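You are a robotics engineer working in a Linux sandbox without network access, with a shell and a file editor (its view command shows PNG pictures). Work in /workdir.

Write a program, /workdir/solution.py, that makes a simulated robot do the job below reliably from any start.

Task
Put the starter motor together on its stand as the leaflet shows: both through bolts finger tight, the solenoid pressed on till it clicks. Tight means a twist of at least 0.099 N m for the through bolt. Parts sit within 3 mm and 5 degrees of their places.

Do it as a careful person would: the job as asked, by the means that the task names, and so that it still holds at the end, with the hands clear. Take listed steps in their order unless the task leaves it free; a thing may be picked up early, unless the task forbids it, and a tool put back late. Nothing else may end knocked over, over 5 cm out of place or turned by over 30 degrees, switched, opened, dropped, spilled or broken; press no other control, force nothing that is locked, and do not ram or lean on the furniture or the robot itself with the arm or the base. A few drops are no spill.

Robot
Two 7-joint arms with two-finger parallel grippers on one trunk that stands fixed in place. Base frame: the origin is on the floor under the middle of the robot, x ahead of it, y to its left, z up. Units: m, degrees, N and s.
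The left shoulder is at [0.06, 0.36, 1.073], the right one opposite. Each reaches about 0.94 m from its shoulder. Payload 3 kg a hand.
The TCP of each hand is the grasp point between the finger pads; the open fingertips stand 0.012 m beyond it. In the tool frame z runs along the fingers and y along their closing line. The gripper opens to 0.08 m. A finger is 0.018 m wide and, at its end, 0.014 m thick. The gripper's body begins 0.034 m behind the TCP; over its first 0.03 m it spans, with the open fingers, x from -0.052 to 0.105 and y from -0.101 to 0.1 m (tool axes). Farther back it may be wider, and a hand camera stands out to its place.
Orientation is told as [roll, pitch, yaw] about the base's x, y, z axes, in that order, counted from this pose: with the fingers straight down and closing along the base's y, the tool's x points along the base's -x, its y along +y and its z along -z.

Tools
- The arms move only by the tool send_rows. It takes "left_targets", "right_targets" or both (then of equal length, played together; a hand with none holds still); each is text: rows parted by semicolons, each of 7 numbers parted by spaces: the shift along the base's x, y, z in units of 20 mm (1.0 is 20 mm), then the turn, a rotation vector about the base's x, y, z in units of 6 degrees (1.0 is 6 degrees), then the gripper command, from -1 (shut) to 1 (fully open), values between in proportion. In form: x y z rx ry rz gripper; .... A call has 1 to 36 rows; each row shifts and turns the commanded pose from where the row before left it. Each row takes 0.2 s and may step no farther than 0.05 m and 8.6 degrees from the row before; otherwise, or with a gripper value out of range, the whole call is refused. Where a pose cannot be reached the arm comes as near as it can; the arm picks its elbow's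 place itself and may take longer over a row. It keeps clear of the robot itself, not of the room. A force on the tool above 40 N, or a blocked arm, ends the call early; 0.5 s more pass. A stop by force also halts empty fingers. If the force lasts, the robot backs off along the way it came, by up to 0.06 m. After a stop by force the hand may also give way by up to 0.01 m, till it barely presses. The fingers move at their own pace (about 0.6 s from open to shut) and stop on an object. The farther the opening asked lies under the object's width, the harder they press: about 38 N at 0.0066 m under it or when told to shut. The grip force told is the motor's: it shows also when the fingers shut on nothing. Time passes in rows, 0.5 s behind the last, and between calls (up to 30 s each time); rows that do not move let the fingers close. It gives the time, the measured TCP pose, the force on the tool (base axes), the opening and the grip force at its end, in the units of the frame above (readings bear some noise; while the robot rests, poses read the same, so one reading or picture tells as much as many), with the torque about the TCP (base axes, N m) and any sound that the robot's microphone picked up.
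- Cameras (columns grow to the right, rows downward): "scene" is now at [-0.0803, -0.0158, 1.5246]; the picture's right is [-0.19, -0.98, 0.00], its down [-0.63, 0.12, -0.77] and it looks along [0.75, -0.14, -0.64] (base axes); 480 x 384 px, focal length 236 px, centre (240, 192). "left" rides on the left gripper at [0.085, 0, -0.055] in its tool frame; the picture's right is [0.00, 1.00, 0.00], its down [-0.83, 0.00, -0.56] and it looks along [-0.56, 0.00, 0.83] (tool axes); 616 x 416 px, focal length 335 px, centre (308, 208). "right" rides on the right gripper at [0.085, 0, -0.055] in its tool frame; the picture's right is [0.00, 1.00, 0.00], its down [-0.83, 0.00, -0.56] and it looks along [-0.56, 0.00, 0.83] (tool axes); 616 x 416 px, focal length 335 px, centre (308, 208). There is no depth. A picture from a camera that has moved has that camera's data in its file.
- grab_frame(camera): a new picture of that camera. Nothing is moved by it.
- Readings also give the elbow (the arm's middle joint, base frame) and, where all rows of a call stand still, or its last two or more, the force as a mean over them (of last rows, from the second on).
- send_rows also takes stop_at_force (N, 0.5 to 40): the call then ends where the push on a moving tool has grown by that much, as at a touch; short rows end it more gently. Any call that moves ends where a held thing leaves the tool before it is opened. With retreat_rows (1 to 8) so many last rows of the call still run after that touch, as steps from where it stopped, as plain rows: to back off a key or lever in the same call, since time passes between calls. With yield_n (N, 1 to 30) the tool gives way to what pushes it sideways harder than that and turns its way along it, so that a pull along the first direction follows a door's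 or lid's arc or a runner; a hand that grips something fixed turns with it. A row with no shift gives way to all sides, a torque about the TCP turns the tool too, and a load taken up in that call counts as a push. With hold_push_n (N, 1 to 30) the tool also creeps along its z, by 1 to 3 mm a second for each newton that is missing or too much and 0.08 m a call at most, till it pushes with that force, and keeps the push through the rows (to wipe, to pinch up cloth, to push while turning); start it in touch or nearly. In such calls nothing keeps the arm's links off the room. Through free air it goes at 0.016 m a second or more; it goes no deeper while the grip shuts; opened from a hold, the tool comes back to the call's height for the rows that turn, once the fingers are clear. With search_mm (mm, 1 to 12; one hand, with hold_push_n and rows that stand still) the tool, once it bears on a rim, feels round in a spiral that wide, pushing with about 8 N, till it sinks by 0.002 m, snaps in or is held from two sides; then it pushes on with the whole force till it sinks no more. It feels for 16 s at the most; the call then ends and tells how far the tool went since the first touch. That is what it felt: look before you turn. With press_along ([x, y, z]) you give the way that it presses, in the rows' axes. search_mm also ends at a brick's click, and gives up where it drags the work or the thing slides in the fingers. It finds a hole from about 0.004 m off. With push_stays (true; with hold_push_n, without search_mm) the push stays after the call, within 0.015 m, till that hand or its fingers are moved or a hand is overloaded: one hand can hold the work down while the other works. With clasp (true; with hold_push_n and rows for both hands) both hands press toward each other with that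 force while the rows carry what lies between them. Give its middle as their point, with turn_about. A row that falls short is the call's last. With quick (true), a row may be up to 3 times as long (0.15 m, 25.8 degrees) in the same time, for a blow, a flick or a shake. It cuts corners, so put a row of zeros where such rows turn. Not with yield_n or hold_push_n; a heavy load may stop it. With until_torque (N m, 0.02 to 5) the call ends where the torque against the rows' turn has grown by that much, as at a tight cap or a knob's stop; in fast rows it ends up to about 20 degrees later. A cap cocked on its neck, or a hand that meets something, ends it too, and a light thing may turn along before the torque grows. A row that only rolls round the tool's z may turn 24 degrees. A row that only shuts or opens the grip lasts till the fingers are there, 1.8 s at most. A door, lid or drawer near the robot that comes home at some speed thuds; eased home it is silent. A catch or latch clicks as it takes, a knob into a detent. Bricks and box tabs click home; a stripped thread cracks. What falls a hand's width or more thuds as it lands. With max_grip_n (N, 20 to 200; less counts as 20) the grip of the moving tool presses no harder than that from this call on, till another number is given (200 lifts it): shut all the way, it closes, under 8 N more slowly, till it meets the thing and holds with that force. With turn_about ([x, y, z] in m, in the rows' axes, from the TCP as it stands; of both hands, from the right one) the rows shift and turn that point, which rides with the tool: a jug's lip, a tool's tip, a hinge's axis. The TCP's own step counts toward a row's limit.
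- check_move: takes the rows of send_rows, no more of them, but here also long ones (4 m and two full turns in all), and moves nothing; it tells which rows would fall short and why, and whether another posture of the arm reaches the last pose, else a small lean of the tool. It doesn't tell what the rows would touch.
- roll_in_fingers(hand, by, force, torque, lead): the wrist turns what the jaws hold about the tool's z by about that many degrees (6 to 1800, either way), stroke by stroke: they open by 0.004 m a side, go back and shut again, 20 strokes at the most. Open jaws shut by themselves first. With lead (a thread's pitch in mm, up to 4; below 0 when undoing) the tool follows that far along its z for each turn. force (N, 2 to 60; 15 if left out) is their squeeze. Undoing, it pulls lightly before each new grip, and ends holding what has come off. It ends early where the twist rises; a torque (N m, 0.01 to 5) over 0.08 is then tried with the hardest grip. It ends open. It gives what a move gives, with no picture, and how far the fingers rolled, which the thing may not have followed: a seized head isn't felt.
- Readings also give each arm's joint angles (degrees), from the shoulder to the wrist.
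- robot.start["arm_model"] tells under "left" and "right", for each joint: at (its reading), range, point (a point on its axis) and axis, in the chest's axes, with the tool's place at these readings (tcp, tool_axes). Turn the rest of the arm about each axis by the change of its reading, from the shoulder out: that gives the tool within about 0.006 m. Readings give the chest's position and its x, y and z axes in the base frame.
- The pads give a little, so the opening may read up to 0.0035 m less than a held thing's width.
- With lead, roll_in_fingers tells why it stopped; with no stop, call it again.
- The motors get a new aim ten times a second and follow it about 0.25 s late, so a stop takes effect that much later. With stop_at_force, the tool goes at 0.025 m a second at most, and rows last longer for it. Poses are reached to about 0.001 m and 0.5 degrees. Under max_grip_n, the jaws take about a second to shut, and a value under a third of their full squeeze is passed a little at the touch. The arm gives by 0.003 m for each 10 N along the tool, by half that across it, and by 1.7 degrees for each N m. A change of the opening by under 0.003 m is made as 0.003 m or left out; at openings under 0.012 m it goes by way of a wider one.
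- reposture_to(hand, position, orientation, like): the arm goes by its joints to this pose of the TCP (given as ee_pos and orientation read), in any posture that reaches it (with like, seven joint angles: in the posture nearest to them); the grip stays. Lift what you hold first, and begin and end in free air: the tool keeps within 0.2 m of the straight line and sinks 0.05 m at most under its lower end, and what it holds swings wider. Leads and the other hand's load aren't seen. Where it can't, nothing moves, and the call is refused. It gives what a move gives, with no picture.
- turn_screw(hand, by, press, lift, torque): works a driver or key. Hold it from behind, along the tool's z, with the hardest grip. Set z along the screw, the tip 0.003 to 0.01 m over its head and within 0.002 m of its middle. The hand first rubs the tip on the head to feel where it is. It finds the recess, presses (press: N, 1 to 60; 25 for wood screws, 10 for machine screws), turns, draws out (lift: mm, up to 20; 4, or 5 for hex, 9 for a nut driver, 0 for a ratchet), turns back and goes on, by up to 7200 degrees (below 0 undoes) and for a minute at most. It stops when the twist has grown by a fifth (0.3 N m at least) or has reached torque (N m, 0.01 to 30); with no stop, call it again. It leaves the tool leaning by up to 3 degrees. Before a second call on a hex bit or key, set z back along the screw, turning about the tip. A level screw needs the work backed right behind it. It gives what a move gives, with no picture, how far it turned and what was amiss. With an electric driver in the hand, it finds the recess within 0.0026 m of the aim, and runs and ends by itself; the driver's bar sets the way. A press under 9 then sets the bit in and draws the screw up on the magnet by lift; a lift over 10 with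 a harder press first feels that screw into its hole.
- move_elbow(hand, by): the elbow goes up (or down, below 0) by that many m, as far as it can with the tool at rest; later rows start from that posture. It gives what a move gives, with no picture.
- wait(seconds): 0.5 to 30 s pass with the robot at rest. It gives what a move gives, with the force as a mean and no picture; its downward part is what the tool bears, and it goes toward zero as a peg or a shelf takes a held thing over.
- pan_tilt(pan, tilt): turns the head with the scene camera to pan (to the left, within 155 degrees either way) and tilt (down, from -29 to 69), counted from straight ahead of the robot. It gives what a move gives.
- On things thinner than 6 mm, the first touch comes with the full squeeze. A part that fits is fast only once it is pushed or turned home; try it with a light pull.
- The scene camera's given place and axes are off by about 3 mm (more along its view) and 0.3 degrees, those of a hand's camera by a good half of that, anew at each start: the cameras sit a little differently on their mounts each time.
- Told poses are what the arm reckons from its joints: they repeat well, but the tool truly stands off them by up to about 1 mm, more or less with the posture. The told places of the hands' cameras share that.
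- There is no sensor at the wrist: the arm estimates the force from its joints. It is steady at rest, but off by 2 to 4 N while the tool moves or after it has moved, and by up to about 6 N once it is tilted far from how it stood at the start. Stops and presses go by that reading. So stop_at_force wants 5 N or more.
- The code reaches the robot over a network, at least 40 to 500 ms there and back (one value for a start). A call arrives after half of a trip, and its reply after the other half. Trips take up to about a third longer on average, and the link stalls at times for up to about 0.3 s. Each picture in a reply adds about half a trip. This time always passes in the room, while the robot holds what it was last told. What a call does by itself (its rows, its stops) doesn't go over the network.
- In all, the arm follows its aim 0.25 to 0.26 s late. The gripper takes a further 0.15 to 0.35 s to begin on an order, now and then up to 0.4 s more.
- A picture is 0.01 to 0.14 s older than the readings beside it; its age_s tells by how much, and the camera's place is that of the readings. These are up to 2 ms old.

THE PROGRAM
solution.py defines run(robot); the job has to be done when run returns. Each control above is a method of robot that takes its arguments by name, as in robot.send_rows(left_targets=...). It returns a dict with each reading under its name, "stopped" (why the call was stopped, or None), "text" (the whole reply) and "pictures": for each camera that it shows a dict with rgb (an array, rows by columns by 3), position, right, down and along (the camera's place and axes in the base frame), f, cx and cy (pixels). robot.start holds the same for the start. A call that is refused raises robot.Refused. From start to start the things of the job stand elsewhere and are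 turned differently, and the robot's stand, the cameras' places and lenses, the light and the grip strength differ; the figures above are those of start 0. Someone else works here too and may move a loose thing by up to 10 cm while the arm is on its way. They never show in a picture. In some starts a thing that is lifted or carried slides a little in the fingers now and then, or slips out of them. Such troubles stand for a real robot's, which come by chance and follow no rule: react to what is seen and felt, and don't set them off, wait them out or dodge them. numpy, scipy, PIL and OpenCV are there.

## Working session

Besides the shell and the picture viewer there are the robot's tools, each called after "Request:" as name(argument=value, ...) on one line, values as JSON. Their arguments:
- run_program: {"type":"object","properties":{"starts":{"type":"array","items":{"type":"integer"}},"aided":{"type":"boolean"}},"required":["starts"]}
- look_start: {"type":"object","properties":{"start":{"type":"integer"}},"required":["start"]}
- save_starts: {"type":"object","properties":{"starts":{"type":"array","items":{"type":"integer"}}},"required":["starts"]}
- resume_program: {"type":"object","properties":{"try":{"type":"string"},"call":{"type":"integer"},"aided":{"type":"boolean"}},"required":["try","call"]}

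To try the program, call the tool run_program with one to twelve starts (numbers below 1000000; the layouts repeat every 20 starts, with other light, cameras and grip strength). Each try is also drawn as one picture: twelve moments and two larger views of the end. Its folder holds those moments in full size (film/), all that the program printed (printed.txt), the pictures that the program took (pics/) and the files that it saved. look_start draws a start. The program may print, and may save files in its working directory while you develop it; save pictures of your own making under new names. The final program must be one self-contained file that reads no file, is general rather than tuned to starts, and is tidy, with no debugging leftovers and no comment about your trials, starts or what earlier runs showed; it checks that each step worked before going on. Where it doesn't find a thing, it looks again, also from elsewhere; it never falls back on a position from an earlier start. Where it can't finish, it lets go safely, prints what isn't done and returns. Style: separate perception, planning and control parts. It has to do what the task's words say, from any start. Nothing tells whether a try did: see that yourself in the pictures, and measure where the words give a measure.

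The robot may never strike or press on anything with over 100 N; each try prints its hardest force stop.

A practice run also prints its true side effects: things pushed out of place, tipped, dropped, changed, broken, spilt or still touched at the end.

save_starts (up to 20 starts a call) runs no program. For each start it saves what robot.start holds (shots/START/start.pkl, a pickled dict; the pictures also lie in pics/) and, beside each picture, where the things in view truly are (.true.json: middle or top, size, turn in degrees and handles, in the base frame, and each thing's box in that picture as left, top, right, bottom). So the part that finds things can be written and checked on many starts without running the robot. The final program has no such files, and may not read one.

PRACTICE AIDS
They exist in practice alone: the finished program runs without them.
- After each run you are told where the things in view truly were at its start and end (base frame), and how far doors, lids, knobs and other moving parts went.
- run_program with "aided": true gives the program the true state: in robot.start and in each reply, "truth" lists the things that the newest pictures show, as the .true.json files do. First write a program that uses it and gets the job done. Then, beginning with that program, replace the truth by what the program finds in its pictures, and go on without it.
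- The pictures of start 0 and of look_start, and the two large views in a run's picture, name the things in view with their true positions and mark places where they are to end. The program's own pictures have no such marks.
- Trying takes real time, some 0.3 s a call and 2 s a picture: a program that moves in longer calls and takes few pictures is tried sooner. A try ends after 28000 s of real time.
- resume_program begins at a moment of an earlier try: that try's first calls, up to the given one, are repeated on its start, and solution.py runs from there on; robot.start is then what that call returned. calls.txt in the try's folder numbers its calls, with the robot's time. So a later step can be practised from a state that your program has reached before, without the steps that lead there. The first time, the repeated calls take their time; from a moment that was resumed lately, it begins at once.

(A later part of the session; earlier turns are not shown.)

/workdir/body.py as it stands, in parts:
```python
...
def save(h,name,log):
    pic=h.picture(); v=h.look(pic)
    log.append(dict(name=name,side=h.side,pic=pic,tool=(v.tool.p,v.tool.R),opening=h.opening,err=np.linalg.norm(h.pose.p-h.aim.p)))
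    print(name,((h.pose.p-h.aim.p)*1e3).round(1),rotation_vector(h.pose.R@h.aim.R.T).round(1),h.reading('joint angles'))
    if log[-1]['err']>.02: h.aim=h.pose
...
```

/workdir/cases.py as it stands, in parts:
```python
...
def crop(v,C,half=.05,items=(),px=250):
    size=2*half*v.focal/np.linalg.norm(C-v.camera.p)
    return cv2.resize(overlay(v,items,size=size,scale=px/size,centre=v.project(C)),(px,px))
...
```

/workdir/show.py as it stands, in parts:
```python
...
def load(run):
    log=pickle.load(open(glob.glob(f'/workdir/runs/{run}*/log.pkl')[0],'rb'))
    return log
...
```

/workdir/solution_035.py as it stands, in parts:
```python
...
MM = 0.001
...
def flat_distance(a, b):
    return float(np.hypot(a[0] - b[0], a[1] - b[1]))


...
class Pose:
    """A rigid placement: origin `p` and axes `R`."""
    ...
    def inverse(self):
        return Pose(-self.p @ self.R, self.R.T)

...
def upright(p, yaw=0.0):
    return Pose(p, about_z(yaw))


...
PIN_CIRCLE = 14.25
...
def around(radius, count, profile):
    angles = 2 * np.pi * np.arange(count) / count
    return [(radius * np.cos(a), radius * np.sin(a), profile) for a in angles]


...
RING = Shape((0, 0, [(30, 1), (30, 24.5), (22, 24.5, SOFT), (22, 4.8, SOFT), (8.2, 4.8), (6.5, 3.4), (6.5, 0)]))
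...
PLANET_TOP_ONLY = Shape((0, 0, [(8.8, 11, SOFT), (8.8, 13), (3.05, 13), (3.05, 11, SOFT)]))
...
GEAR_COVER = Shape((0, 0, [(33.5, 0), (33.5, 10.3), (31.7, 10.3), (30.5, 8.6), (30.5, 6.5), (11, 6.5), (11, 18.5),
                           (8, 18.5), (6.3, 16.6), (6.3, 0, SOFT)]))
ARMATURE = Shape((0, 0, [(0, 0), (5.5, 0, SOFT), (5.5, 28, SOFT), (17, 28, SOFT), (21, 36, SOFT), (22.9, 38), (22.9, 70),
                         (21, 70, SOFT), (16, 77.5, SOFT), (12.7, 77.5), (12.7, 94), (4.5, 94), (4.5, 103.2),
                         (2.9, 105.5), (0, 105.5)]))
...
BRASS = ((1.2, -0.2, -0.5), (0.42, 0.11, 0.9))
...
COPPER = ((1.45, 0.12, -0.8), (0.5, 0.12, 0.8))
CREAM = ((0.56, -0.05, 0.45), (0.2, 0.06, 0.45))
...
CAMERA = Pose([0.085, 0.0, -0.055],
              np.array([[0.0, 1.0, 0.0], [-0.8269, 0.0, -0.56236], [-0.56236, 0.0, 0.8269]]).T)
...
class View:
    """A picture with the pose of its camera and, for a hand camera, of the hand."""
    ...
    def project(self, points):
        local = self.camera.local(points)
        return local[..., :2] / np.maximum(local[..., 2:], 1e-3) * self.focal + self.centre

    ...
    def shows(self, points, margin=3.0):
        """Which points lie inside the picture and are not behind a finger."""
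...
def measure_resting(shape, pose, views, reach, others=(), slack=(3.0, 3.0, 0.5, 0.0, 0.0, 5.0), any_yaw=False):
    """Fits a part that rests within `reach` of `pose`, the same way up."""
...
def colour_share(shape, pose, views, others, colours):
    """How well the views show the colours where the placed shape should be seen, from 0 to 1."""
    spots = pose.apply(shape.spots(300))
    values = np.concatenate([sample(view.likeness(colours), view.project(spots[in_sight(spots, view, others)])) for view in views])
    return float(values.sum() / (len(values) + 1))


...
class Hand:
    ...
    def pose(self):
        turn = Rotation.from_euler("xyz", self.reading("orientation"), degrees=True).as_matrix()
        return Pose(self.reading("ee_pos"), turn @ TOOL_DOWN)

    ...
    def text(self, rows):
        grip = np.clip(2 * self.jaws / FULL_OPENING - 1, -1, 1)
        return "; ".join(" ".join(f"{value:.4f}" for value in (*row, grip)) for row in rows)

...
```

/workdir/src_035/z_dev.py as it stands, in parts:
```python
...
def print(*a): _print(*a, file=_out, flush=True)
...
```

Request:
run_program(starts=[82,83,84,85,86,87,88,89,90,91,92,93])

```text
start 82: the program ran to its end; ended at 1176 s after 457 calls; force stops 0; side effects: none; picture: runs/035_start82/film.png
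truly, at the start (base frame, m): pinion drive middle [0.62, 0.037, 0.763], turned -72.0 degrees; ring gear middle [0.613, 0.123, 0.752], turned -111.0 degrees; planet carrier middle [0.86, 0.06, 0.79], turned -90.0 degrees; planet gear middle [0.677, -0.15, 0.746], turned -115.0 degrees; planet gear middle [0.583, -0.098, 0.746], turned -66.0 degrees; planet gear middle [0.634, -0.164, 0.746], turned -96.0 degrees; gear cover middle [0.741, 0.166, 0.749], turned -108.0 degrees; armature middle [0.86, 0.14, 0.798], turned -90.0 degrees; field yoke middle [0.763, -0.267, 0.774], turned -99.0 degrees; brush holder middle [0.752, 0.038, 0.748], turned -84.0 degrees; end cover middle [0.701, -0.43, 0.755], turned -93.0 degrees; solenoid plunger middle [0.86, -0.305, 0.77], turned -90.0 degrees; through bolt middle [0.857, -0.36, 0.812], turned -90.0 degrees; through bolt middle [0.863, -0.415, 0.812], turned -90.0 degrees; solenoid middle [0.62, -0.291, 0.777], turned -108.0 degrees; starter nose housing middle [0.77, -0.142, 0.79], turned -90.0 degrees
truly, at the end (base frame, m): ring gear middle [0.771, -0.121, 0.838], turned -133.0 degrees; gear cover middle [0.771, -0.121, 0.856], turned -123.0 degrees; armature middle [0.771, -0.121, 0.889], turned -111.0 degrees; field yoke middle [0.771, -0.121, 0.887], turned -129.0 degrees; brush holder middle [0.771, -0.121, 0.925], turned -90.0 degrees; end cover middle [0.77, -0.12, 0.939], turned -90.0 degrees; solenoid plunger middle [0.771, -0.178, 0.835], turned -22.0 degrees; through bolt middle [0.811, -0.121, 0.89], turned -120.0 degrees; through bolt middle [0.729, -0.121, 0.89], turned -88.0 degrees; solenoid middle [0.771, -0.179, 0.863], turned -90.0 degrees
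The starter motor is assembled.

start 83: the program ran to its end; ended at 1359 s after 539 calls; force stops 0; side effects: none; picture: runs/035_start83/film.png
truly, at the start (base frame, m): pinion drive middle [0.66, 0.031, 0.763], turned -83.0 degrees; ring gear middle [0.621, 0.163, 0.752], turned -79.0 degrees; planet carrier middle [0.86, 0.06, 0.79], turned -90.0 degrees; planet gear middle [0.658, -0.167, 0.746], turned -66.0 degrees; planet gear middle [0.714, -0.229, 0.746], turned -88.0 degrees; planet gear middle [0.576, -0.075, 0.746], turned -103.0 degrees; gear cover middle [0.727, 0.133, 0.749], turned -72.0 degrees; armature middle [0.86, 0.14, 0.798], turned -90.0 degrees; field yoke middle [0.732, -0.309, 0.774], turned -90.0 degrees; brush holder middle [0.76, 0.03, 0.748], turned -96.0 degrees; end cover middle [0.686, -0.412, 0.755], turned -67.0 degrees; solenoid plunger middle [0.86, -0.305, 0.77], turned -90.0 degrees; through bolt middle [0.857, -0.36, 0.812], turned -90.0 degrees; through bolt middle [0.863, -0.415, 0.812], turned -90.0 degrees; solenoid middle [0.649, -0.311, 0.777], turned -76.0 degrees; starter nose housing middle [0.77, -0.142, 0.79], turned -90.0 degrees
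truly, at the end (base frame, m): ring gear middle [0.771, -0.12, 0.838], turned -101.0 degrees; gear cover middle [0.771, -0.12, 0.856], turned -102.0 degrees; armature middle [0.771, -0.121, 0.889], turned -113.0 degrees; field yoke middle [0.771, -0.121, 0.887], turned -83.0 degrees; brush holder middle [0.771, -0.121, 0.925], turned -89.0 degrees; end cover middle [0.771, -0.121, 0.939], turned -90.0 degrees; solenoid plunger middle [0.771, -0.179, 0.835], turned -37.0 degrees; through bolt middle [0.811, -0.12, 0.89], turned -100.0 degrees; through bolt middle [0.729, -0.121, 0.89], turned -94.0 degrees; solenoid middle [0.771, -0.179, 0.863], turned -89.0 degrees
planet gear: it is hard to get at and has been looked at again; trying again.
planet gear: the fingers met something on their way in; trying again.
The starter motor is assembled.

start 84: the program ran to its end; ended at 1297 s after 447 calls; force stops 0; side effects: none; picture: runs/035_start84/film.png
truly, at the start (base frame, m): pinion drive middle [0.599, 0.058, 0.763], turned -74.0 degrees; ring gear middle [0.649, 0.142, 0.752], turned -92.0 degrees; planet carrier middle [0.86, 0.06, 0.79], turned -90.0 degrees; planet gear middle [0.614, -0.044, 0.746], turned -122.0 degrees; planet gear middle [0.667, -0.122, 0.746], turned -93.0 degrees; planet gear middle [0.628, -0.116, 0.746], turned -105.0 degrees; gear cover middle [0.763, 0.129, 0.749], turned -90.0 degrees; armature middle [0.86, 0.14, 0.798], turned -90.0 degrees; field yoke middle [0.744, -0.286, 0.774], turned -103.0 degrees; brush holder middle [0.703, 0.026, 0.748], turned -106.0 degrees; end cover middle [0.695, -0.424, 0.755], turned -69.0 degrees; solenoid plunger middle [0.86, -0.305, 0.77], turned -90.0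 degrees; through bolt middle [0.857, -0.36, 0.812], turned -90.0 degrees; through bolt middle [0.863, -0.415, 0.812], turned -90.0 degrees; solenoid middle [0.578, -0.276, 0.777], turned -98.0 degrees; starter nose housing middle [0.77, -0.142, 0.79], turned -90.0 degrees
truly, at the end (base frame, m): ring gear middle [0.771, -0.121, 0.838], turned -115.0 degrees; gear cover middle [0.771, -0.121, 0.856], turned -106.0 degrees; armature middle [0.771, -0.122, 0.889], turned -116.0 degrees; field yoke middle [0.771, -0.121, 0.887], turned -89.0 degrees; brush holder middle [0.771, -0.122, 0.925], turned -90.0 degrees; end cover middle [0.77, -0.122, 0.939], turned -90.0 degrees; solenoid plunger middle [0.771, -0.179, 0.835], turned -38.0 degrees; through bolt middle [0.729, -0.121, 0.89], turned -114.0 degrees; through bolt middle [0.811, -0.121, 0.89], turned -89.0 degrees; solenoid middle [0.771, -0.179, 0.863], turned -90.0 degrees
The starter motor is assembled.

start 85: the program ran to its end; ended at 1188 s after 439 calls; force stops 0; side effects: none; picture: runs/035_start85/film.png
truly, at the start (base frame, m): pinion drive middle [0.643, 0.029, 0.763], turned -75.0 degrees; ring gear middle [0.616, 0.116, 0.752], turned -105.0 degrees; planet carrier middle [0.86, 0.06, 0.79], turned -90.0 degrees; planet gear middle [0.596, -0.063, 0.746], turned -80.0 degrees; planet gear middle [0.637, -0.072, 0.746], turned -62.0 degrees; planet gear middle [0.64, -0.274, 0.746], turned -116.0 degrees; gear cover middle [0.761, 0.188, 0.749], turned -87.0 degrees; armature middle [0.86, 0.14, 0.798], turned -90.0 degrees; field yoke middle [0.718, -0.283, 0.774], turned -73.0 degrees; brush holder middle [0.781, 0.031, 0.748], turned -71.0 degrees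; end cover middle [0.642, -0.418, 0.755], turned -86.0 degrees; solenoid plunger middle [0.86, -0.305, 0.77], turned -90.0 degrees; through bolt middle [0.857, -0.36, 0.812], turned -90.0 degrees; through bolt middle [0.863, -0.415, 0.812], turned -90.0 degrees; solenoid middle [0.605, -0.332, 0.777], turned -59.0 degrees; starter nose housing middle [0.77, -0.142, 0.79], turned -90.0 degrees
truly, at the end (base frame, m): ring gear middle [0.771, -0.12, 0.838], turned -127.0 degrees; gear cover middle [0.771, -0.12, 0.856], turned -101.0 degrees; armature middle [0.771, -0.12, 0.889], turned -112.0 degrees; field yoke middle [0.771, -0.119, 0.887], turned -88.0 degrees; brush holder middle [0.772, -0.121, 0.925], turned -90.0 degrees; end cover middle [0.771, -0.12, 0.939], turned -89.0 degrees; solenoid plunger middle [0.771, -0.178, 0.835], turned -38.0 degrees; through bolt middle [0.729, -0.121, 0.89], turned -96.0 degrees; solenoid middle [0.771, -0.178, 0.863], turned -89.0 degrees
The starter motor is assembled.

start 86: the program ran to its end; ended at 1215 s after 489 calls; force stops 0; side effects: none; picture: runs/035_start86/film.png
truly, at the start (base frame, m): pinion drive middle [0.593, 0.008, 0.763], turned -70.0 degrees; ring gear middle [0.661, 0.188, 0.752], turned -57.0 degrees; planet carrier middle [0.86, 0.06, 0.79], turned -90.0 degrees; planet gear middle [0.573, -0.155, 0.746], turned -66.0 degrees; planet gear middle [0.6, -0.231, 0.746], turned -90.0 degrees; planet gear middle [0.589, -0.082, 0.746], turned -97.0 degrees; gear cover middle [0.778, 0.179, 0.749], turned -108.0 degrees; armature middle [0.86, 0.14, 0.798], turned -90.0 degrees; field yoke middle [0.717, -0.276, 0.774], turned -104.0 degrees; brush holder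 middle [0.742, 0.071, 0.748], turned -103.0 degrees; end cover middle [0.754, -0.386, 0.755], turned -67.0 degrees; solenoid plunger middle [0.86, -0.305, 0.77], turned -90.0 degrees; through bolt middle [0.857, -0.36, 0.812], turned -90.0 degrees; through bolt middle [0.863, -0.415, 0.812], turned -90.0 degrees; solenoid middle [0.631, -0.347, 0.777], turned -115.0 degrees
truly, at the end (base frame, m): ring gear middle [0.771, -0.12, 0.838], turned -57.0 degrees; gear cover middle [0.771, -0.12, 0.856], turned -129.0 degrees; armature middle [0.771, -0.12, 0.889], turned -112.0 degrees; field yoke middle [0.771, -0.12, 0.887], turned -118.0 degrees; brush holder middle [0.771, -0.119, 0.925], turned -90.0 degrees; end cover middle [0.771, -0.12, 0.939], turned -89.0 degrees; solenoid plunger middle [0.772, -0.179, 0.835], turned -22.0 degrees; through bolt middle [0.73, -0.121, 0.89], turned -96.0 degrees; through bolt middle [0.811, -0.12, 0.89], turned -99.0 degrees; solenoid middle [0.771, -0.178, 0.863], turned -90.0 degrees
The starter motor is assembled.

start 87: the program ran to its end; ended at 1254 s after 475 calls; force stops 0; side effects: none; picture: runs/035_start87/film.png
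truly, at the start (base frame, m): pinion drive middle [0.658, -0.001, 0.763], turned -93.0 degrees; ring gear middle [0.608, 0.111, 0.752], turned -111.0 degrees; planet carrier middle [0.86, 0.06, 0.79], turned -90.0 degrees; planet gear middle [0.664, -0.083, 0.746], turned -53.0 degrees; planet gear middle [0.623, -0.093, 0.746], turned -104.0 degrees; planet gear middle [0.602, -0.129, 0.746], turned -116.0 degrees; gear cover middle [0.748, 0.172, 0.749], turned -105.0 degrees; armature middle [0.86, 0.14, 0.798], turned -90.0 degrees; field yoke middle [0.729, -0.278, 0.774], turned -68.0 degrees; brush holder middle [0.748, 0.008, 0.748], turned -123.0 degrees; end cover middle [0.735, -0.439, 0.755], turned -99.0 degrees; solenoid plunger middle [0.86, -0.305, 0.77], turned -90.0 degrees; through bolt middle [0.857, -0.36, 0.812], turned -90.0 degrees; through bolt middle [0.863, -0.415, 0.812], turned -90.0 degrees; solenoid middle [0.624, -0.296, 0.777], turned -118.0 degrees; starter nose housing middle [0.77, -0.142, 0.79], turned -90.0 degrees
truly, at the end (base frame, m): ring gear middle [0.771, -0.121, 0.838], turned -133.0 degrees; gear cover middle [0.771, -0.121, 0.856], turned -121.0 degrees; armature middle [0.771, -0.122, 0.889], turned -114.0 degrees; field yoke middle [0.772, -0.121, 0.887], turned -91.0 degrees; brush holder middle [0.771, -0.122, 0.925], turned -91.0 degrees; end cover middle [0.771, -0.121, 0.939], turned -90.0 degrees; solenoid plunger middle [0.771, -0.179, 0.835], turned -38.0 degrees; through bolt middle [0.812, -0.12, 0.89], turned -80.0 degrees; through bolt middle [0.73, -0.121, 0.89], turned -106.0 degrees; solenoid middle [0.771, -0.178, 0.863], turned -90.0 degrees
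pinion drive: something has been moved; trying again.
The starter motor is assembled.

start 88: the program ran to its end; ended at 1502 s after 624 calls; force stops 0; side effects: none; picture: runs/035_start88/film.png
truly, at the start (base frame, m): pinion drive middle [0.668, -0.032, 0.763], turned -99.0 degrees; ring gear middle [0.634, 0.151, 0.752], turned -62.0 degrees; planet carrier middle [0.86, 0.06, 0.79], turned -90.0 degrees; planet gear middle [0.576, -0.129, 0.746], turned -79.0 degrees; planet gear middle [0.609, -0.076, 0.746], turned -116.0 degrees; planet gear middle [0.617, -0.144, 0.746], turned -78.0 degrees; gear cover middle [0.725, 0.194, 0.749], turned -87.0 degrees; armature middle [0.86, 0.14, 0.798], turned -90.0 degrees; field yoke middle [0.703, -0.275, 0.774], turned -92.0 degrees; brush holder middle [0.772, 0.075, 0.748], turned -61.0 degrees; end cover middle [0.739, -0.445, 0.755], turned -85.0 degrees; solenoid plunger middle [0.86, -0.305, 0.77], turned -90.0 degrees; through bolt middle [0.857, -0.36, 0.812], turned -90.0 degrees; through bolt middle [0.863, -0.415, 0.812], turned -90.0 degrees; solenoid middle [0.6, -0.255, 0.777], turned -84.0 degrees; starter nose housing middle [0.77, -0.142, 0.79], turned -90.0 degrees
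truly, at the end (base frame, m): ring gear middle [0.771, -0.119, 0.838], turned -89.0 degrees; gear cover middle [0.771, -0.12, 0.856], turned -102.0 degrees; field yoke middle [0.771, -0.12, 0.887], turned -107.0 degrees; brush holder middle [0.771, -0.12, 0.925], turned -89.0 degrees; end cover middle [0.771, -0.12, 0.939], turned -90.0 degrees; solenoid plunger middle [0.77, -0.178, 0.835], turned -129.0 degrees; through bolt middle [0.729, -0.12, 0.89], turned -97.0 degrees; through bolt middle [0.811, -0.12, 0.89], turned -91.0 degrees; solenoid middle [0.77, -0.178, 0.863], turned -90.0 degrees
ring gear: it slipped out of the fingers; trying again.
solenoid plunger: it slipped out of the fingers; trying again.
solenoid plunger: it slipped out of the fingers; trying again.
The starter motor is assembled.

start 89: the program ran to its end; ended at 1129 s after 459 calls; force stops 0; side effects: none; picture: runs/035_start89/film.png
truly, at the start (base frame, m): pinion drive middle [0.672, 0.03, 0.763], turned -101.0 degrees; ring gear middle [0.629, 0.125, 0.752], turned -83.0 degrees; planet carrier middle [0.86, 0.06, 0.79], turned -90.0 degrees; planet gear middle [0.684, -0.101, 0.746], turned -113.0 degrees; planet gear middle [0.589, -0.216, 0.746], turned -74.0 degrees; planet gear middle [0.611, -0.059, 0.746], turned -83.0 degrees; gear cover middle [0.72, 0.163, 0.749], turned -75.0 degrees; armature middle [0.86, 0.14, 0.798], turned -90.0 degrees; field yoke middle [0.757, -0.259, 0.774], turned -85.0 degrees; brush holder middle [0.772, 0.039, 0.748], turned -104.0 degrees; end cover middle [0.71, -0.434, 0.755], turned -85.0 degrees; solenoid plunger middle [0.86, -0.305, 0.77], turned -90.0 degrees; through bolt middle [0.857, -0.36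, 0.812], turned -90.0 degrees; through bolt middle [0.863, -0.415, 0.812], turned -90.0 degrees; solenoid middle [0.623, -0.319, 0.777], turned -57.0 degrees; starter nose housing middle [0.77, -0.142, 0.79], turned -90.0 degrees
truly, at the end (base frame, m): ring gear middle [0.771, -0.12, 0.838], turned -105.0 degrees; gear cover middle [0.771, -0.12, 0.856], turned -89.0 degrees; armature middle [0.771, -0.12, 0.889], turned -112.0 degrees; field yoke middle [0.771, -0.119, 0.887], turned -130.0 degrees; brush holder middle [0.771, -0.12, 0.925], turned -90.0 degrees; end cover middle [0.771, -0.12, 0.939], turned -89.0 degrees; solenoid plunger middle [0.771, -0.179, 0.835], turned -22.0 degrees; through bolt middle [0.729, -0.121, 0.89], turned -89.0 degrees; solenoid middle [0.771, -0.178, 0.863], turned -89.0 degrees
The starter motor is assembled.

start 90: the program ran to its end; ended at 1386 s after 501 calls; force stops 0; side effects: none; picture: runs/035_start90/film.png
truly, at the start (base frame, m): pinion drive middle [0.577, 0.05, 0.763], turned -79.0 degrees; ring gear middle [0.672, 0.032, 0.752], turned -87.0 degrees; planet carrier middle [0.86, 0.06, 0.79], turned -90.0 degrees; planet gear middle [0.679, -0.17, 0.746], turned -71.0 degrees; planet gear middle [0.653, -0.043, 0.746], turned -110.0 degrees; planet gear middle [0.628, -0.22, 0.746], turned -113.0 degrees; gear cover middle [0.769, 0.143, 0.749], turned -107.0 degrees; armature middle [0.86, 0.14, 0.798], turned -90.0 degrees; field yoke middle [0.781, -0.271, 0.774], turned -61.0 degrees; brush holder middle [0.786, 0.021, 0.748], turned -70.0 degrees; end cover middle [0.638, -0.398, 0.755], turned -56.0 degrees; solenoid plunger middle [0.86, -0.305, 0.77], turned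 -90.0 degrees; through bolt middle [0.857, -0.36, 0.812], turned -90.0 degrees; through bolt middle [0.863, -0.415, 0.812], turned -90.0 degrees; solenoid middle [0.67, -0.272, 0.777], turned -101.0 degrees; starter nose housing middle [0.77, -0.142, 0.79], turned -90.0 degrees
truly, at the end (base frame, m): ring gear middle [0.77, -0.12, 0.838], turned -116.0 degrees; gear cover middle [0.77, -0.12, 0.856], turned -122.0 degrees; armature middle [0.771, -0.12, 0.889], turned -112.0 degrees; field yoke middle [0.77, -0.12, 0.887], turned -9.0 degrees; brush holder middle [0.771, -0.12, 0.925], turned -90.0 degrees; end cover middle [0.77, -0.12, 0.939], turned -89.0 degrees; solenoid plunger middle [0.771, -0.179, 0.835], turned -23.0 degrees; through bolt middle [0.729, -0.121, 0.89], turned -104.0 degrees; solenoid middle [0.771, -0.178, 0.863], turned -89.0 degrees
gear cover: the jaws did not close on it; trying again.
The starter motor is assembled.

start 91: the program ran to its end; ended at 1154 s after 468 calls; force stops 1, the hardest at 40 N; side effects: none; picture: runs/035_start91/film.png
truly, at the start (base frame, m): pinion drive middle [0.649, 0.053, 0.763], turned -92.0 degrees; ring gear middle [0.62, 0.131, 0.752], turned -122.0 degrees; planet carrier middle [0.86, 0.06, 0.79], turned -90.0 degrees; planet gear middle [0.616, -0.05, 0.746], turned -76.0 degrees; planet gear middle [0.677, -0.162, 0.746], turned -99.0 degrees; planet gear middle [0.653, -0.118, 0.746], turned -101.0 degrees; gear cover middle [0.766, 0.189, 0.749], turned -104.0 degrees; armature middle [0.86, 0.14, 0.798], turned -90.0 degrees; field yoke middle [0.746, -0.282, 0.774], turned -65.0 degrees; brush holder middle [0.731, 0.011, 0.748], turned -59.0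 degrees; end cover middle [0.616, -0.378, 0.755], turned -121.0 degrees; solenoid plunger middle [0.86, -0.305, 0.77], turned -90.0 degrees; through bolt middle [0.857, -0.36, 0.812], turned -90.0 degrees; through bolt middle [0.863, -0.415, 0.812], turned -90.0 degrees; solenoid middle [0.632, -0.239, 0.777], turned -117.0 degrees; starter nose housing middle [0.77, -0.142, 0.79], turned -90.0 degrees
truly, at the end (base frame, m): ring gear middle [0.77, -0.12, 0.838], turned -151.0 degrees; gear cover middle [0.771, -0.119, 0.856], turned -126.0 degrees; armature middle [0.771, -0.119, 0.889], turned -114.0 degrees; field yoke middle [0.771, -0.119, 0.887], turned -43.0 degrees; brush holder middle [0.77, -0.119, 0.925], turned -88.0 degrees; end cover middle [0.77, -0.12, 0.939], turned -89.0 degrees; solenoid plunger middle [0.771, -0.179, 0.835], turned -22.0 degrees; through bolt middle [0.729, -0.121, 0.89], turned -96.0 degrees; through bolt middle [0.811, -0.12, 0.89], turned -83.0 degrees; solenoid middle [0.771, -0.178, 0.863], turned -88.0 degrees
The starter motor is assembled.

start 92: the program ran to its end; ended at 1526 s after 541 calls; force stops 0; side effects: none; picture: runs/035_start92/film.png
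truly, at the start (base frame, m): pinion drive middle [0.571, -0.089, 0.763], turned -101.0 degrees; ring gear middle [0.601, 0.174, 0.752], turned -89.0 degrees; planet carrier middle [0.86, 0.06, 0.79], turned -90.0 degrees; planet gear middle [0.624, -0.061, 0.746], turned -81.0 degrees; planet gear middle [0.663, -0.198, 0.746], turned -54.0 degrees; planet gear middle [0.668, -0.072, 0.746], turned -121.0 degrees; gear cover middle [0.633, 0.043, 0.749], turned -75.0 degrees; armature middle [0.86, 0.14, 0.798], turned -90.0 degrees; field yoke middle [0.772, -0.267, 0.774], turned -94.0 degrees; brush holder middle [0.737, 0.028, 0.748], turned -101.0 degrees; end cover middle [0.651, -0.363, 0.755], turned -72.0 degrees; solenoid plunger middle [0.86, -0.305, 0.77], turned -90.0 degrees; through bolt middle [0.857, -0.36, 0.812], turned -90.0 degrees; through bolt middle [0.863, -0.415, 0.812], turned -90.0 degrees; solenoid middle [0.621, -0.267, 0.777], turned -125.0 degrees; starter nose housing middle [0.77, -0.142, 0.79], turned -90.0 degrees
truly, at the end (base frame, m): ring gear middle [0.77, -0.121, 0.838], turned -117.0 degrees; gear cover middle [0.77, -0.121, 0.856], turned -103.0 degrees; field yoke middle [0.77, -0.121, 0.887], turned -33.0 degrees; brush holder middle [0.77, -0.121, 0.925], turned -89.0 degrees; end cover middle [0.77, -0.12, 0.939], turned -90.0 degrees; solenoid plunger middle [0.77, -0.179, 0.835], turned -38.0 degrees; through bolt middle [0.729, -0.121, 0.89], turned -95.0 degrees; through bolt middle [0.811, -0.121, 0.89], turned 4.0 degrees; solenoid middle [0.77, -0.179, 0.863], turned -89.0 degrees
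planet gear: something has been moved; trying again.
through bolt: it slipped out of the fingers; trying again.
The starter motor is assembled.

start 93: the program ran to its end; ended at 1248 s after 507 calls; force stops 0; side effects: none; picture: runs/035_start93/film.png
truly, at the start (base frame, m): pinion drive middle [0.667, 0.026, 0.763], turned -101.0 degrees; ring gear middle [0.591, 0.083, 0.752], turned -80.0 degrees; planet carrier middle [0.86, 0.06, 0.79], turned -90.0 degrees; planet gear middle [0.684, -0.061, 0.746], turned -116.0 degrees; planet gear middle [0.573, -0.165, 0.746], turned -66.0 degrees; planet gear middle [0.652, -0.212, 0.746], turned -129.0 degrees; gear cover middle [0.763, 0.192, 0.749], turned -97.0 degrees; armature middle [0.86, 0.14, 0.798], turned -90.0 degrees; field yoke middle [0.731, -0.279, 0.774], turned -109.0 degrees; brush holder middle [0.76, 0.024, 0.748], turned -114.0 degrees; end cover middle [0.745, -0.418, 0.755], turned -87.0 degrees; solenoid plunger middle [0.86, -0.305, 0.77], turned -90.0 degrees; through bolt middle [0.857, -0.36, 0.812], turned -90.0 degrees; through bolt middle [0.863, -0.415, 0.812], turned -90.0 degrees; solenoid middle [0.602, -0.265, 0.777], turned -85.0 degrees; starter nose housing middle [0.77, -0.142, 0.79], turned -90.0 degrees
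truly, at the end (base frame, m): ring gear middle [0.771, -0.12, 0.838], turned -102.0 degrees; gear cover middle [0.772, -0.12, 0.856], turned -111.0 degrees; armature middle [0.772, -0.12, 0.889], turned -113.0 degrees; field yoke middle [0.772, -0.12, 0.887], turned -139.0 degrees; brush holder middle [0.773, -0.12, 0.925], turned -91.0 degrees; end cover middle [0.771, -0.12, 0.939], turned -90.0 degrees; solenoid plunger middle [0.771, -0.178, 0.835], turned -22.0 degrees; through bolt middle [0.73, -0.121, 0.89], turned -102.0 degrees; solenoid middle [0.771, -0.178, 0.863], turned -89.0 degrees
planet gear: it is hard to get at and has been looked at again; trying again.
The starter motor is assembled.
```

```bash
cd /workdir; cmp solution.py solution_035.py && echo same; cat endcheck.py; python3 endcheck.py 035; ls runs/035_start88 runs/035_start88/film
```

```text
same
"""endcheck.py RUN: for each start, crops of the motor from the program's own last pictures, and the bolt heads' height over the end cover"""
import sys, glob, json, numpy as np, cv2
from PIL import Image, ImageDraw
exec(open('solution_025.py').read())
tiles=[]
for d in sorted(glob.glob('runs/%s_start*'%sys.argv[1])):
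    fs=sorted(glob.glob(d+'/pics/*.json'))[-19:]
    views=[]
    for f in fs:
        j=json.load(open(f)); j['rgb']=np.array(Image.open(f[:-4]+'png').convert('RGB'))
        R=Rotation.from_matrix(np.array([j[k] for k in('right','down','along')]).T).as_matrix()
        v=View(j,Pose(j['position'],R)); v.file=f; v.tool=v.camera@CAMERA.inverse(); v.opening=.08
        views.append(v)
    heads=np.array([[.729,-.12,.957],[.811,-.12,.957],[.77,-.12,.96]])
    good=[v for v in views if v.shows(heads,12).all() and v.camera.local(heads)[:,2].min()>.03]
    good.sort(key=lambda v:np.linalg.norm(v.camera.p-heads[2]))
    out=[]
    for v in good[:2]:
        c=measure_resting(END_COVER,upright((.7705,-.12,.924)),[v],4*MM,(),(3,3,2,.3,.3,2))
        r=[]
        for x in (-1,1):
            ear=upright(c.pose.apply([x*.041,0,-.096]))
            h=measure_head(ear,[v],[(END_COVER,c.pose)])
            r.append('%.1f(%.2f)'%((h.pose.p[2]-ear.p[2])*1e3,h.support))
        out.append('cover %.2f heads %s'%(c.support,' '.join(r)))
    print(d[5:],len(good),out)
    row=[]
    for v,c,half in ((good[0] if good else views[-1],(.77,-.12,.945),.065),(views[-1],(.77,-.16,.885),.085)):
        px=v.project(np.array(c)); s=half*v.focal/np.linalg.norm(v.camera.p-c)
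        im=Image.fromarray(v.rgb.astype('uint8')).crop((int(px[0]-s),int(px[1]-s),int(px[0]+s),int(px[1]+s))).resize((300,300),Image.LANCZOS).rotate(180)
        ImageDraw.Draw(im).text((3,3),d.split('start')[1],fill='yellow'); row.append(im)
    tiles.append(row)
W=Image.new('RGB',(300*5,600*((len(tiles)+4)//5)))
for i,(a,b) in enumerate(tiles): W.paste(a,(i%5*300,i//5*600)); W.paste(b,(i%5*300,i//5*600+300))
W.save('v/end.png')
035_start82 5 ['cover 0.56 heads -5.6(0.60) -5.1(0.55)', 'cover 0.60 heads -4.6(0.68) -5.1(0.81)']
035_start83 7 ['cover 0.62 heads -4.6(0.76) -5.4(0.72)', 'cover 0.50 heads -3.8(0.71) -5.1(0.64)']
035_start84 4 ['cover 0.66 heads -2.2(0.73) -4.8(0.76)', 'cover 0.54 heads -4.3(0.70) -4.9(0.73)']
035_start85 5 ['cover 0.69 heads -4.5(0.74) -4.6(0.75)', 'cover 0.60 heads -4.4(0.73) -4.5(0.80)']
035_start86 5 ['cover 0.61 heads -4.3(0.75) -5.2(0.69)', 'cover 0.31 heads -7.5(0.27) -5.3(0.62)']
035_start87 5 ['cover 0.33 heads -5.8(0.76) -5.1(0.60)', 'cover 0.62 heads -4.4(0.70) -5.9(0.81)']
035_start88 4 ['cover 0.57 heads -4.8(0.77) -5.5(0.69)', 'cover 0.34 heads 4.3(0.27) -6.1(0.56)']
035_start89 4 ['cover 0.64 heads -4.6(0.72) -5.4(0.70)', 'cover 0.63 heads -5.0(0.76) -5.3(0.78)']
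035_start90 4 ['cover 0.64 heads -5.0(0.79) -5.0(0.74)', 'cover 0.59 heads -5.9(0.65) -5.3(0.66)']
035_start91 4 ['cover 0.59 heads -4.1(0.79) -5.0(0.65)', 'cover 0.60 heads -4.7(0.74) -5.3(0.80)']
035_start92 4 ['cover 0.61 heads -4.8(0.79) -5.4(0.73)', 'cover 0.64 heads -4.6(0.73) -5.2(0.86)']
035_start93 6 ['cover 0.62 heads -3.7(0.72) -5.5(0.62)', 'cover 0.49 heads -4.9(0.67) -5.5(0.54)']
runs/035_start88:
calls.txt
film
film.png
pics
printed.txt
solution.py

runs/035_start88/film:
00_0s.png
01_50s.png
02_98s.png
03_159s.png
04_232s.png
05_328s.png
06_454s.png
07_630s.png
08_914s.png
09_1151s.png
10_1346s.png
11_1502s.png
```

View /workdir/v/end.png

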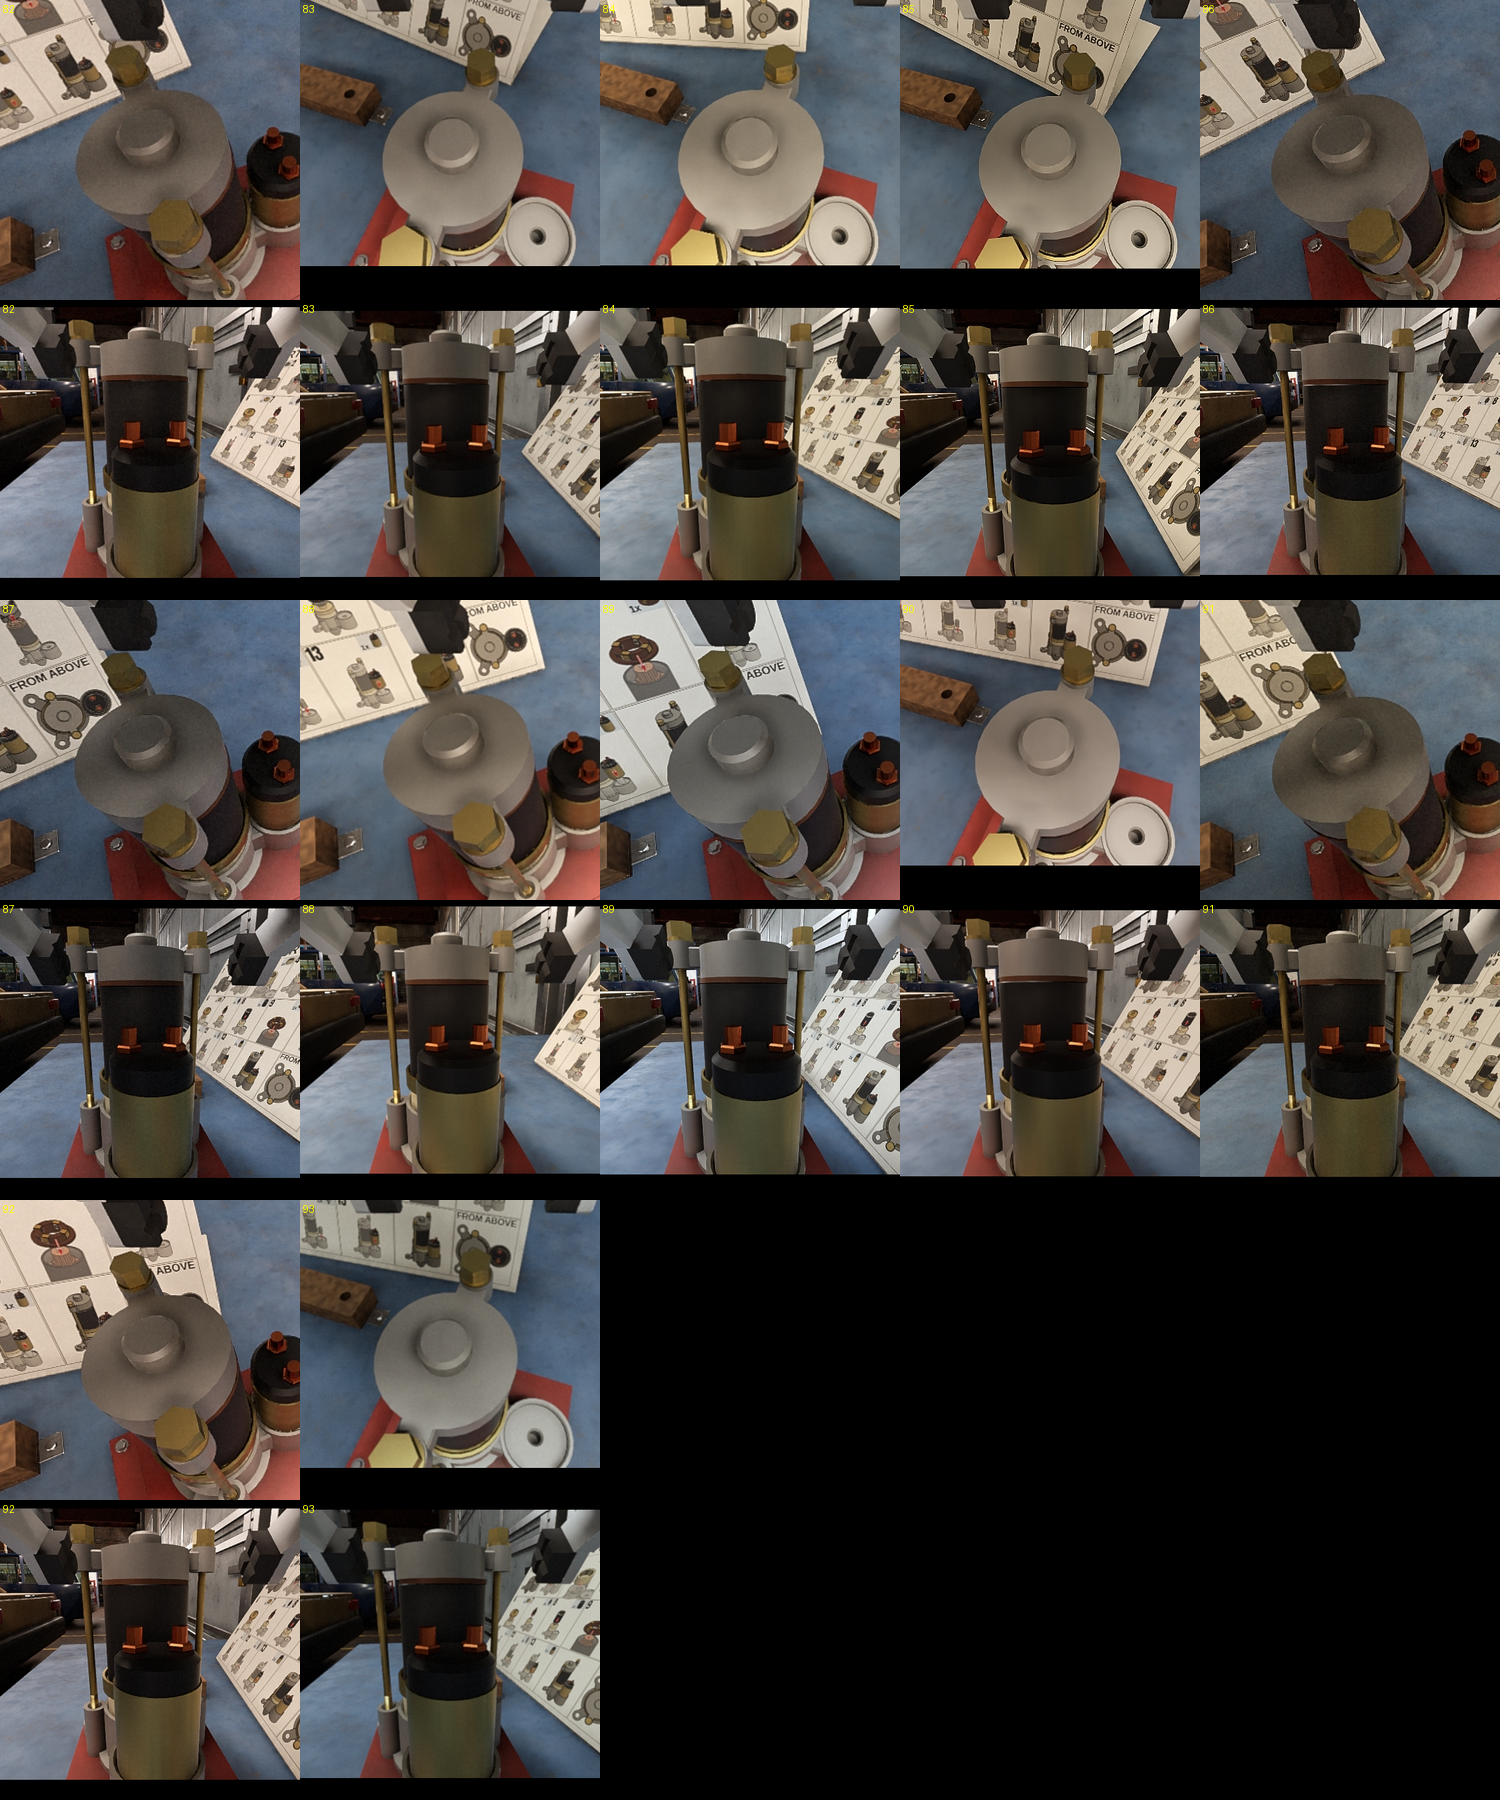

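```bash
cd /workdir && cat > inner.py <<'E'
import sys, glob, json
from PIL import Image, ImageDraw
exec(open('solution_035.py').read())
tiles=[]
for d in sorted(glob.glob('runs/035_start*')):
    best={'planets':(-1,None),'armature':(-1,None)}
    for f in sorted(glob.glob(d+'/pics/*.json')):
        if 'scene' in f: continue
        j=json.load(open(f)); p=np.array(j['position'])
        if flat_distance(p,(.77,-.12))>.2 or p[2]>1.13: continue
        j['rgb']=np.array(Image.open(f[:-4]+'png').convert('RGB'))
        R=Rotation.from_matrix(np.array([j[k] for k in('right','down','along')]).T).as_matrix()
        v=View(j,Pose(j['position'],R)); v.tool=v.camera@CAMERA.inverse(); v.opening=.08
        if not v.shows(np.array([[.77,-.12,.85]]),30).all(): continue
        tops=[upright((.7705+x*MM,-.12+y*MM,.836)) for x,y,_ in around(PIN_CIRCLE,3,())]
        s=min(colour_share(PLANET_TOP_ONLY,t,[v],(),[BRASS]) for t in tops)*(colour_share(RING,upright((.7705,-.12,.826)),[v],(),[CREAM])>.42)
        if s>best['planets'][0]: best['planets']=(s,v)
        if v.shows(np.array([[.77,-.12,.94]]),20).all() and v.tool.p[2]>.96:
            fit=measure_resting(ARMATURE,upright((.7705,-.12,.836)),[v],2*MM,[(GEAR_COVER,upright((.7705,-.12,.847)))],(2,2,2,.5,.5,0))
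            s=fit.support*(fit.points>80)*(colour_share(ARMATURE,fit.pose,[v],(),[COPPER])>.15)
            if s>best['armature'][0]: best['armature']=(s,v,fit)
    print(d[5:],'planets brass %.2f'%best['planets'][0],'armature sup %.2f'%best['armature'][0],(best['armature'][2].pose.p*1e3).round(1),flush=True)
    row=[]
    for v,c,half in ((best['planets'][1],(.77,-.12,.845),.04),(best['armature'][1],(.77,-.12,.89),.07)):
        px=v.project(np.array(c)); s=half*v.focal/np.linalg.norm(v.camera.p-c)
        im=Image.fromarray((255*(v.rgb/255)**.75).astype('uint8')).crop((int(px[0]-s),int(px[1]-s),int(px[0]+s),int(px[1]+s))).resize((250,250),Image.LANCZOS).rotate(180)
        ImageDraw.Draw(im).text((3,3),d.split('start')[1],fill='yellow'); row.append(im)
    tiles.append(row)
W=Image.new('RGB',(1500,1000))
for i,(a,b) in enumerate(tiles): W.paste(a,(i%6*250,i//6*500)); W.paste(b,(i%6*250,i//6*500+250))
W.save('v/inner.png')
E
timeout 560 python3 inner.py
```

```text
035_start82 planets brass 0.66 armature sup 0.65 [ 771.8 -120.5  835.1]
035_start83 planets brass 0.70 armature sup 0.63 [ 767.8 -122.2  837.3]
035_start84 planets brass 0.67 armature sup 0.61 [ 773.9 -122.2  835.7]
035_start85 planets brass 0.67 armature sup 0.56 [ 770.3 -120.4  836.3]
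035_start86 planets brass 0.89 armature sup 0.66 [ 772.4 -119.6  836.6]
035_start87 planets brass 0.72 armature sup 0.54 [ 769.6 -121.1  837.6]
035_start88 planets brass 0.86 armature sup 0.68 [ 772.5 -120.2  837.5]
035_start89 planets brass 0.69 armature sup 0.56 [ 770.8 -120.3  838. ]
035_start90 planets brass 0.78 armature sup 0.61 [ 772.1 -122.1  837.4]
035_start91 planets brass 0.27 armature sup 0.54 [ 771.2 -119.1  837.6]
035_start92 planets brass 0.65 armature sup 0.53 [ 771.9 -122.9  836.2]
035_start93 planets brass 0.66 armature sup 0.64 [ 771.4 -120.7  837.5]
```

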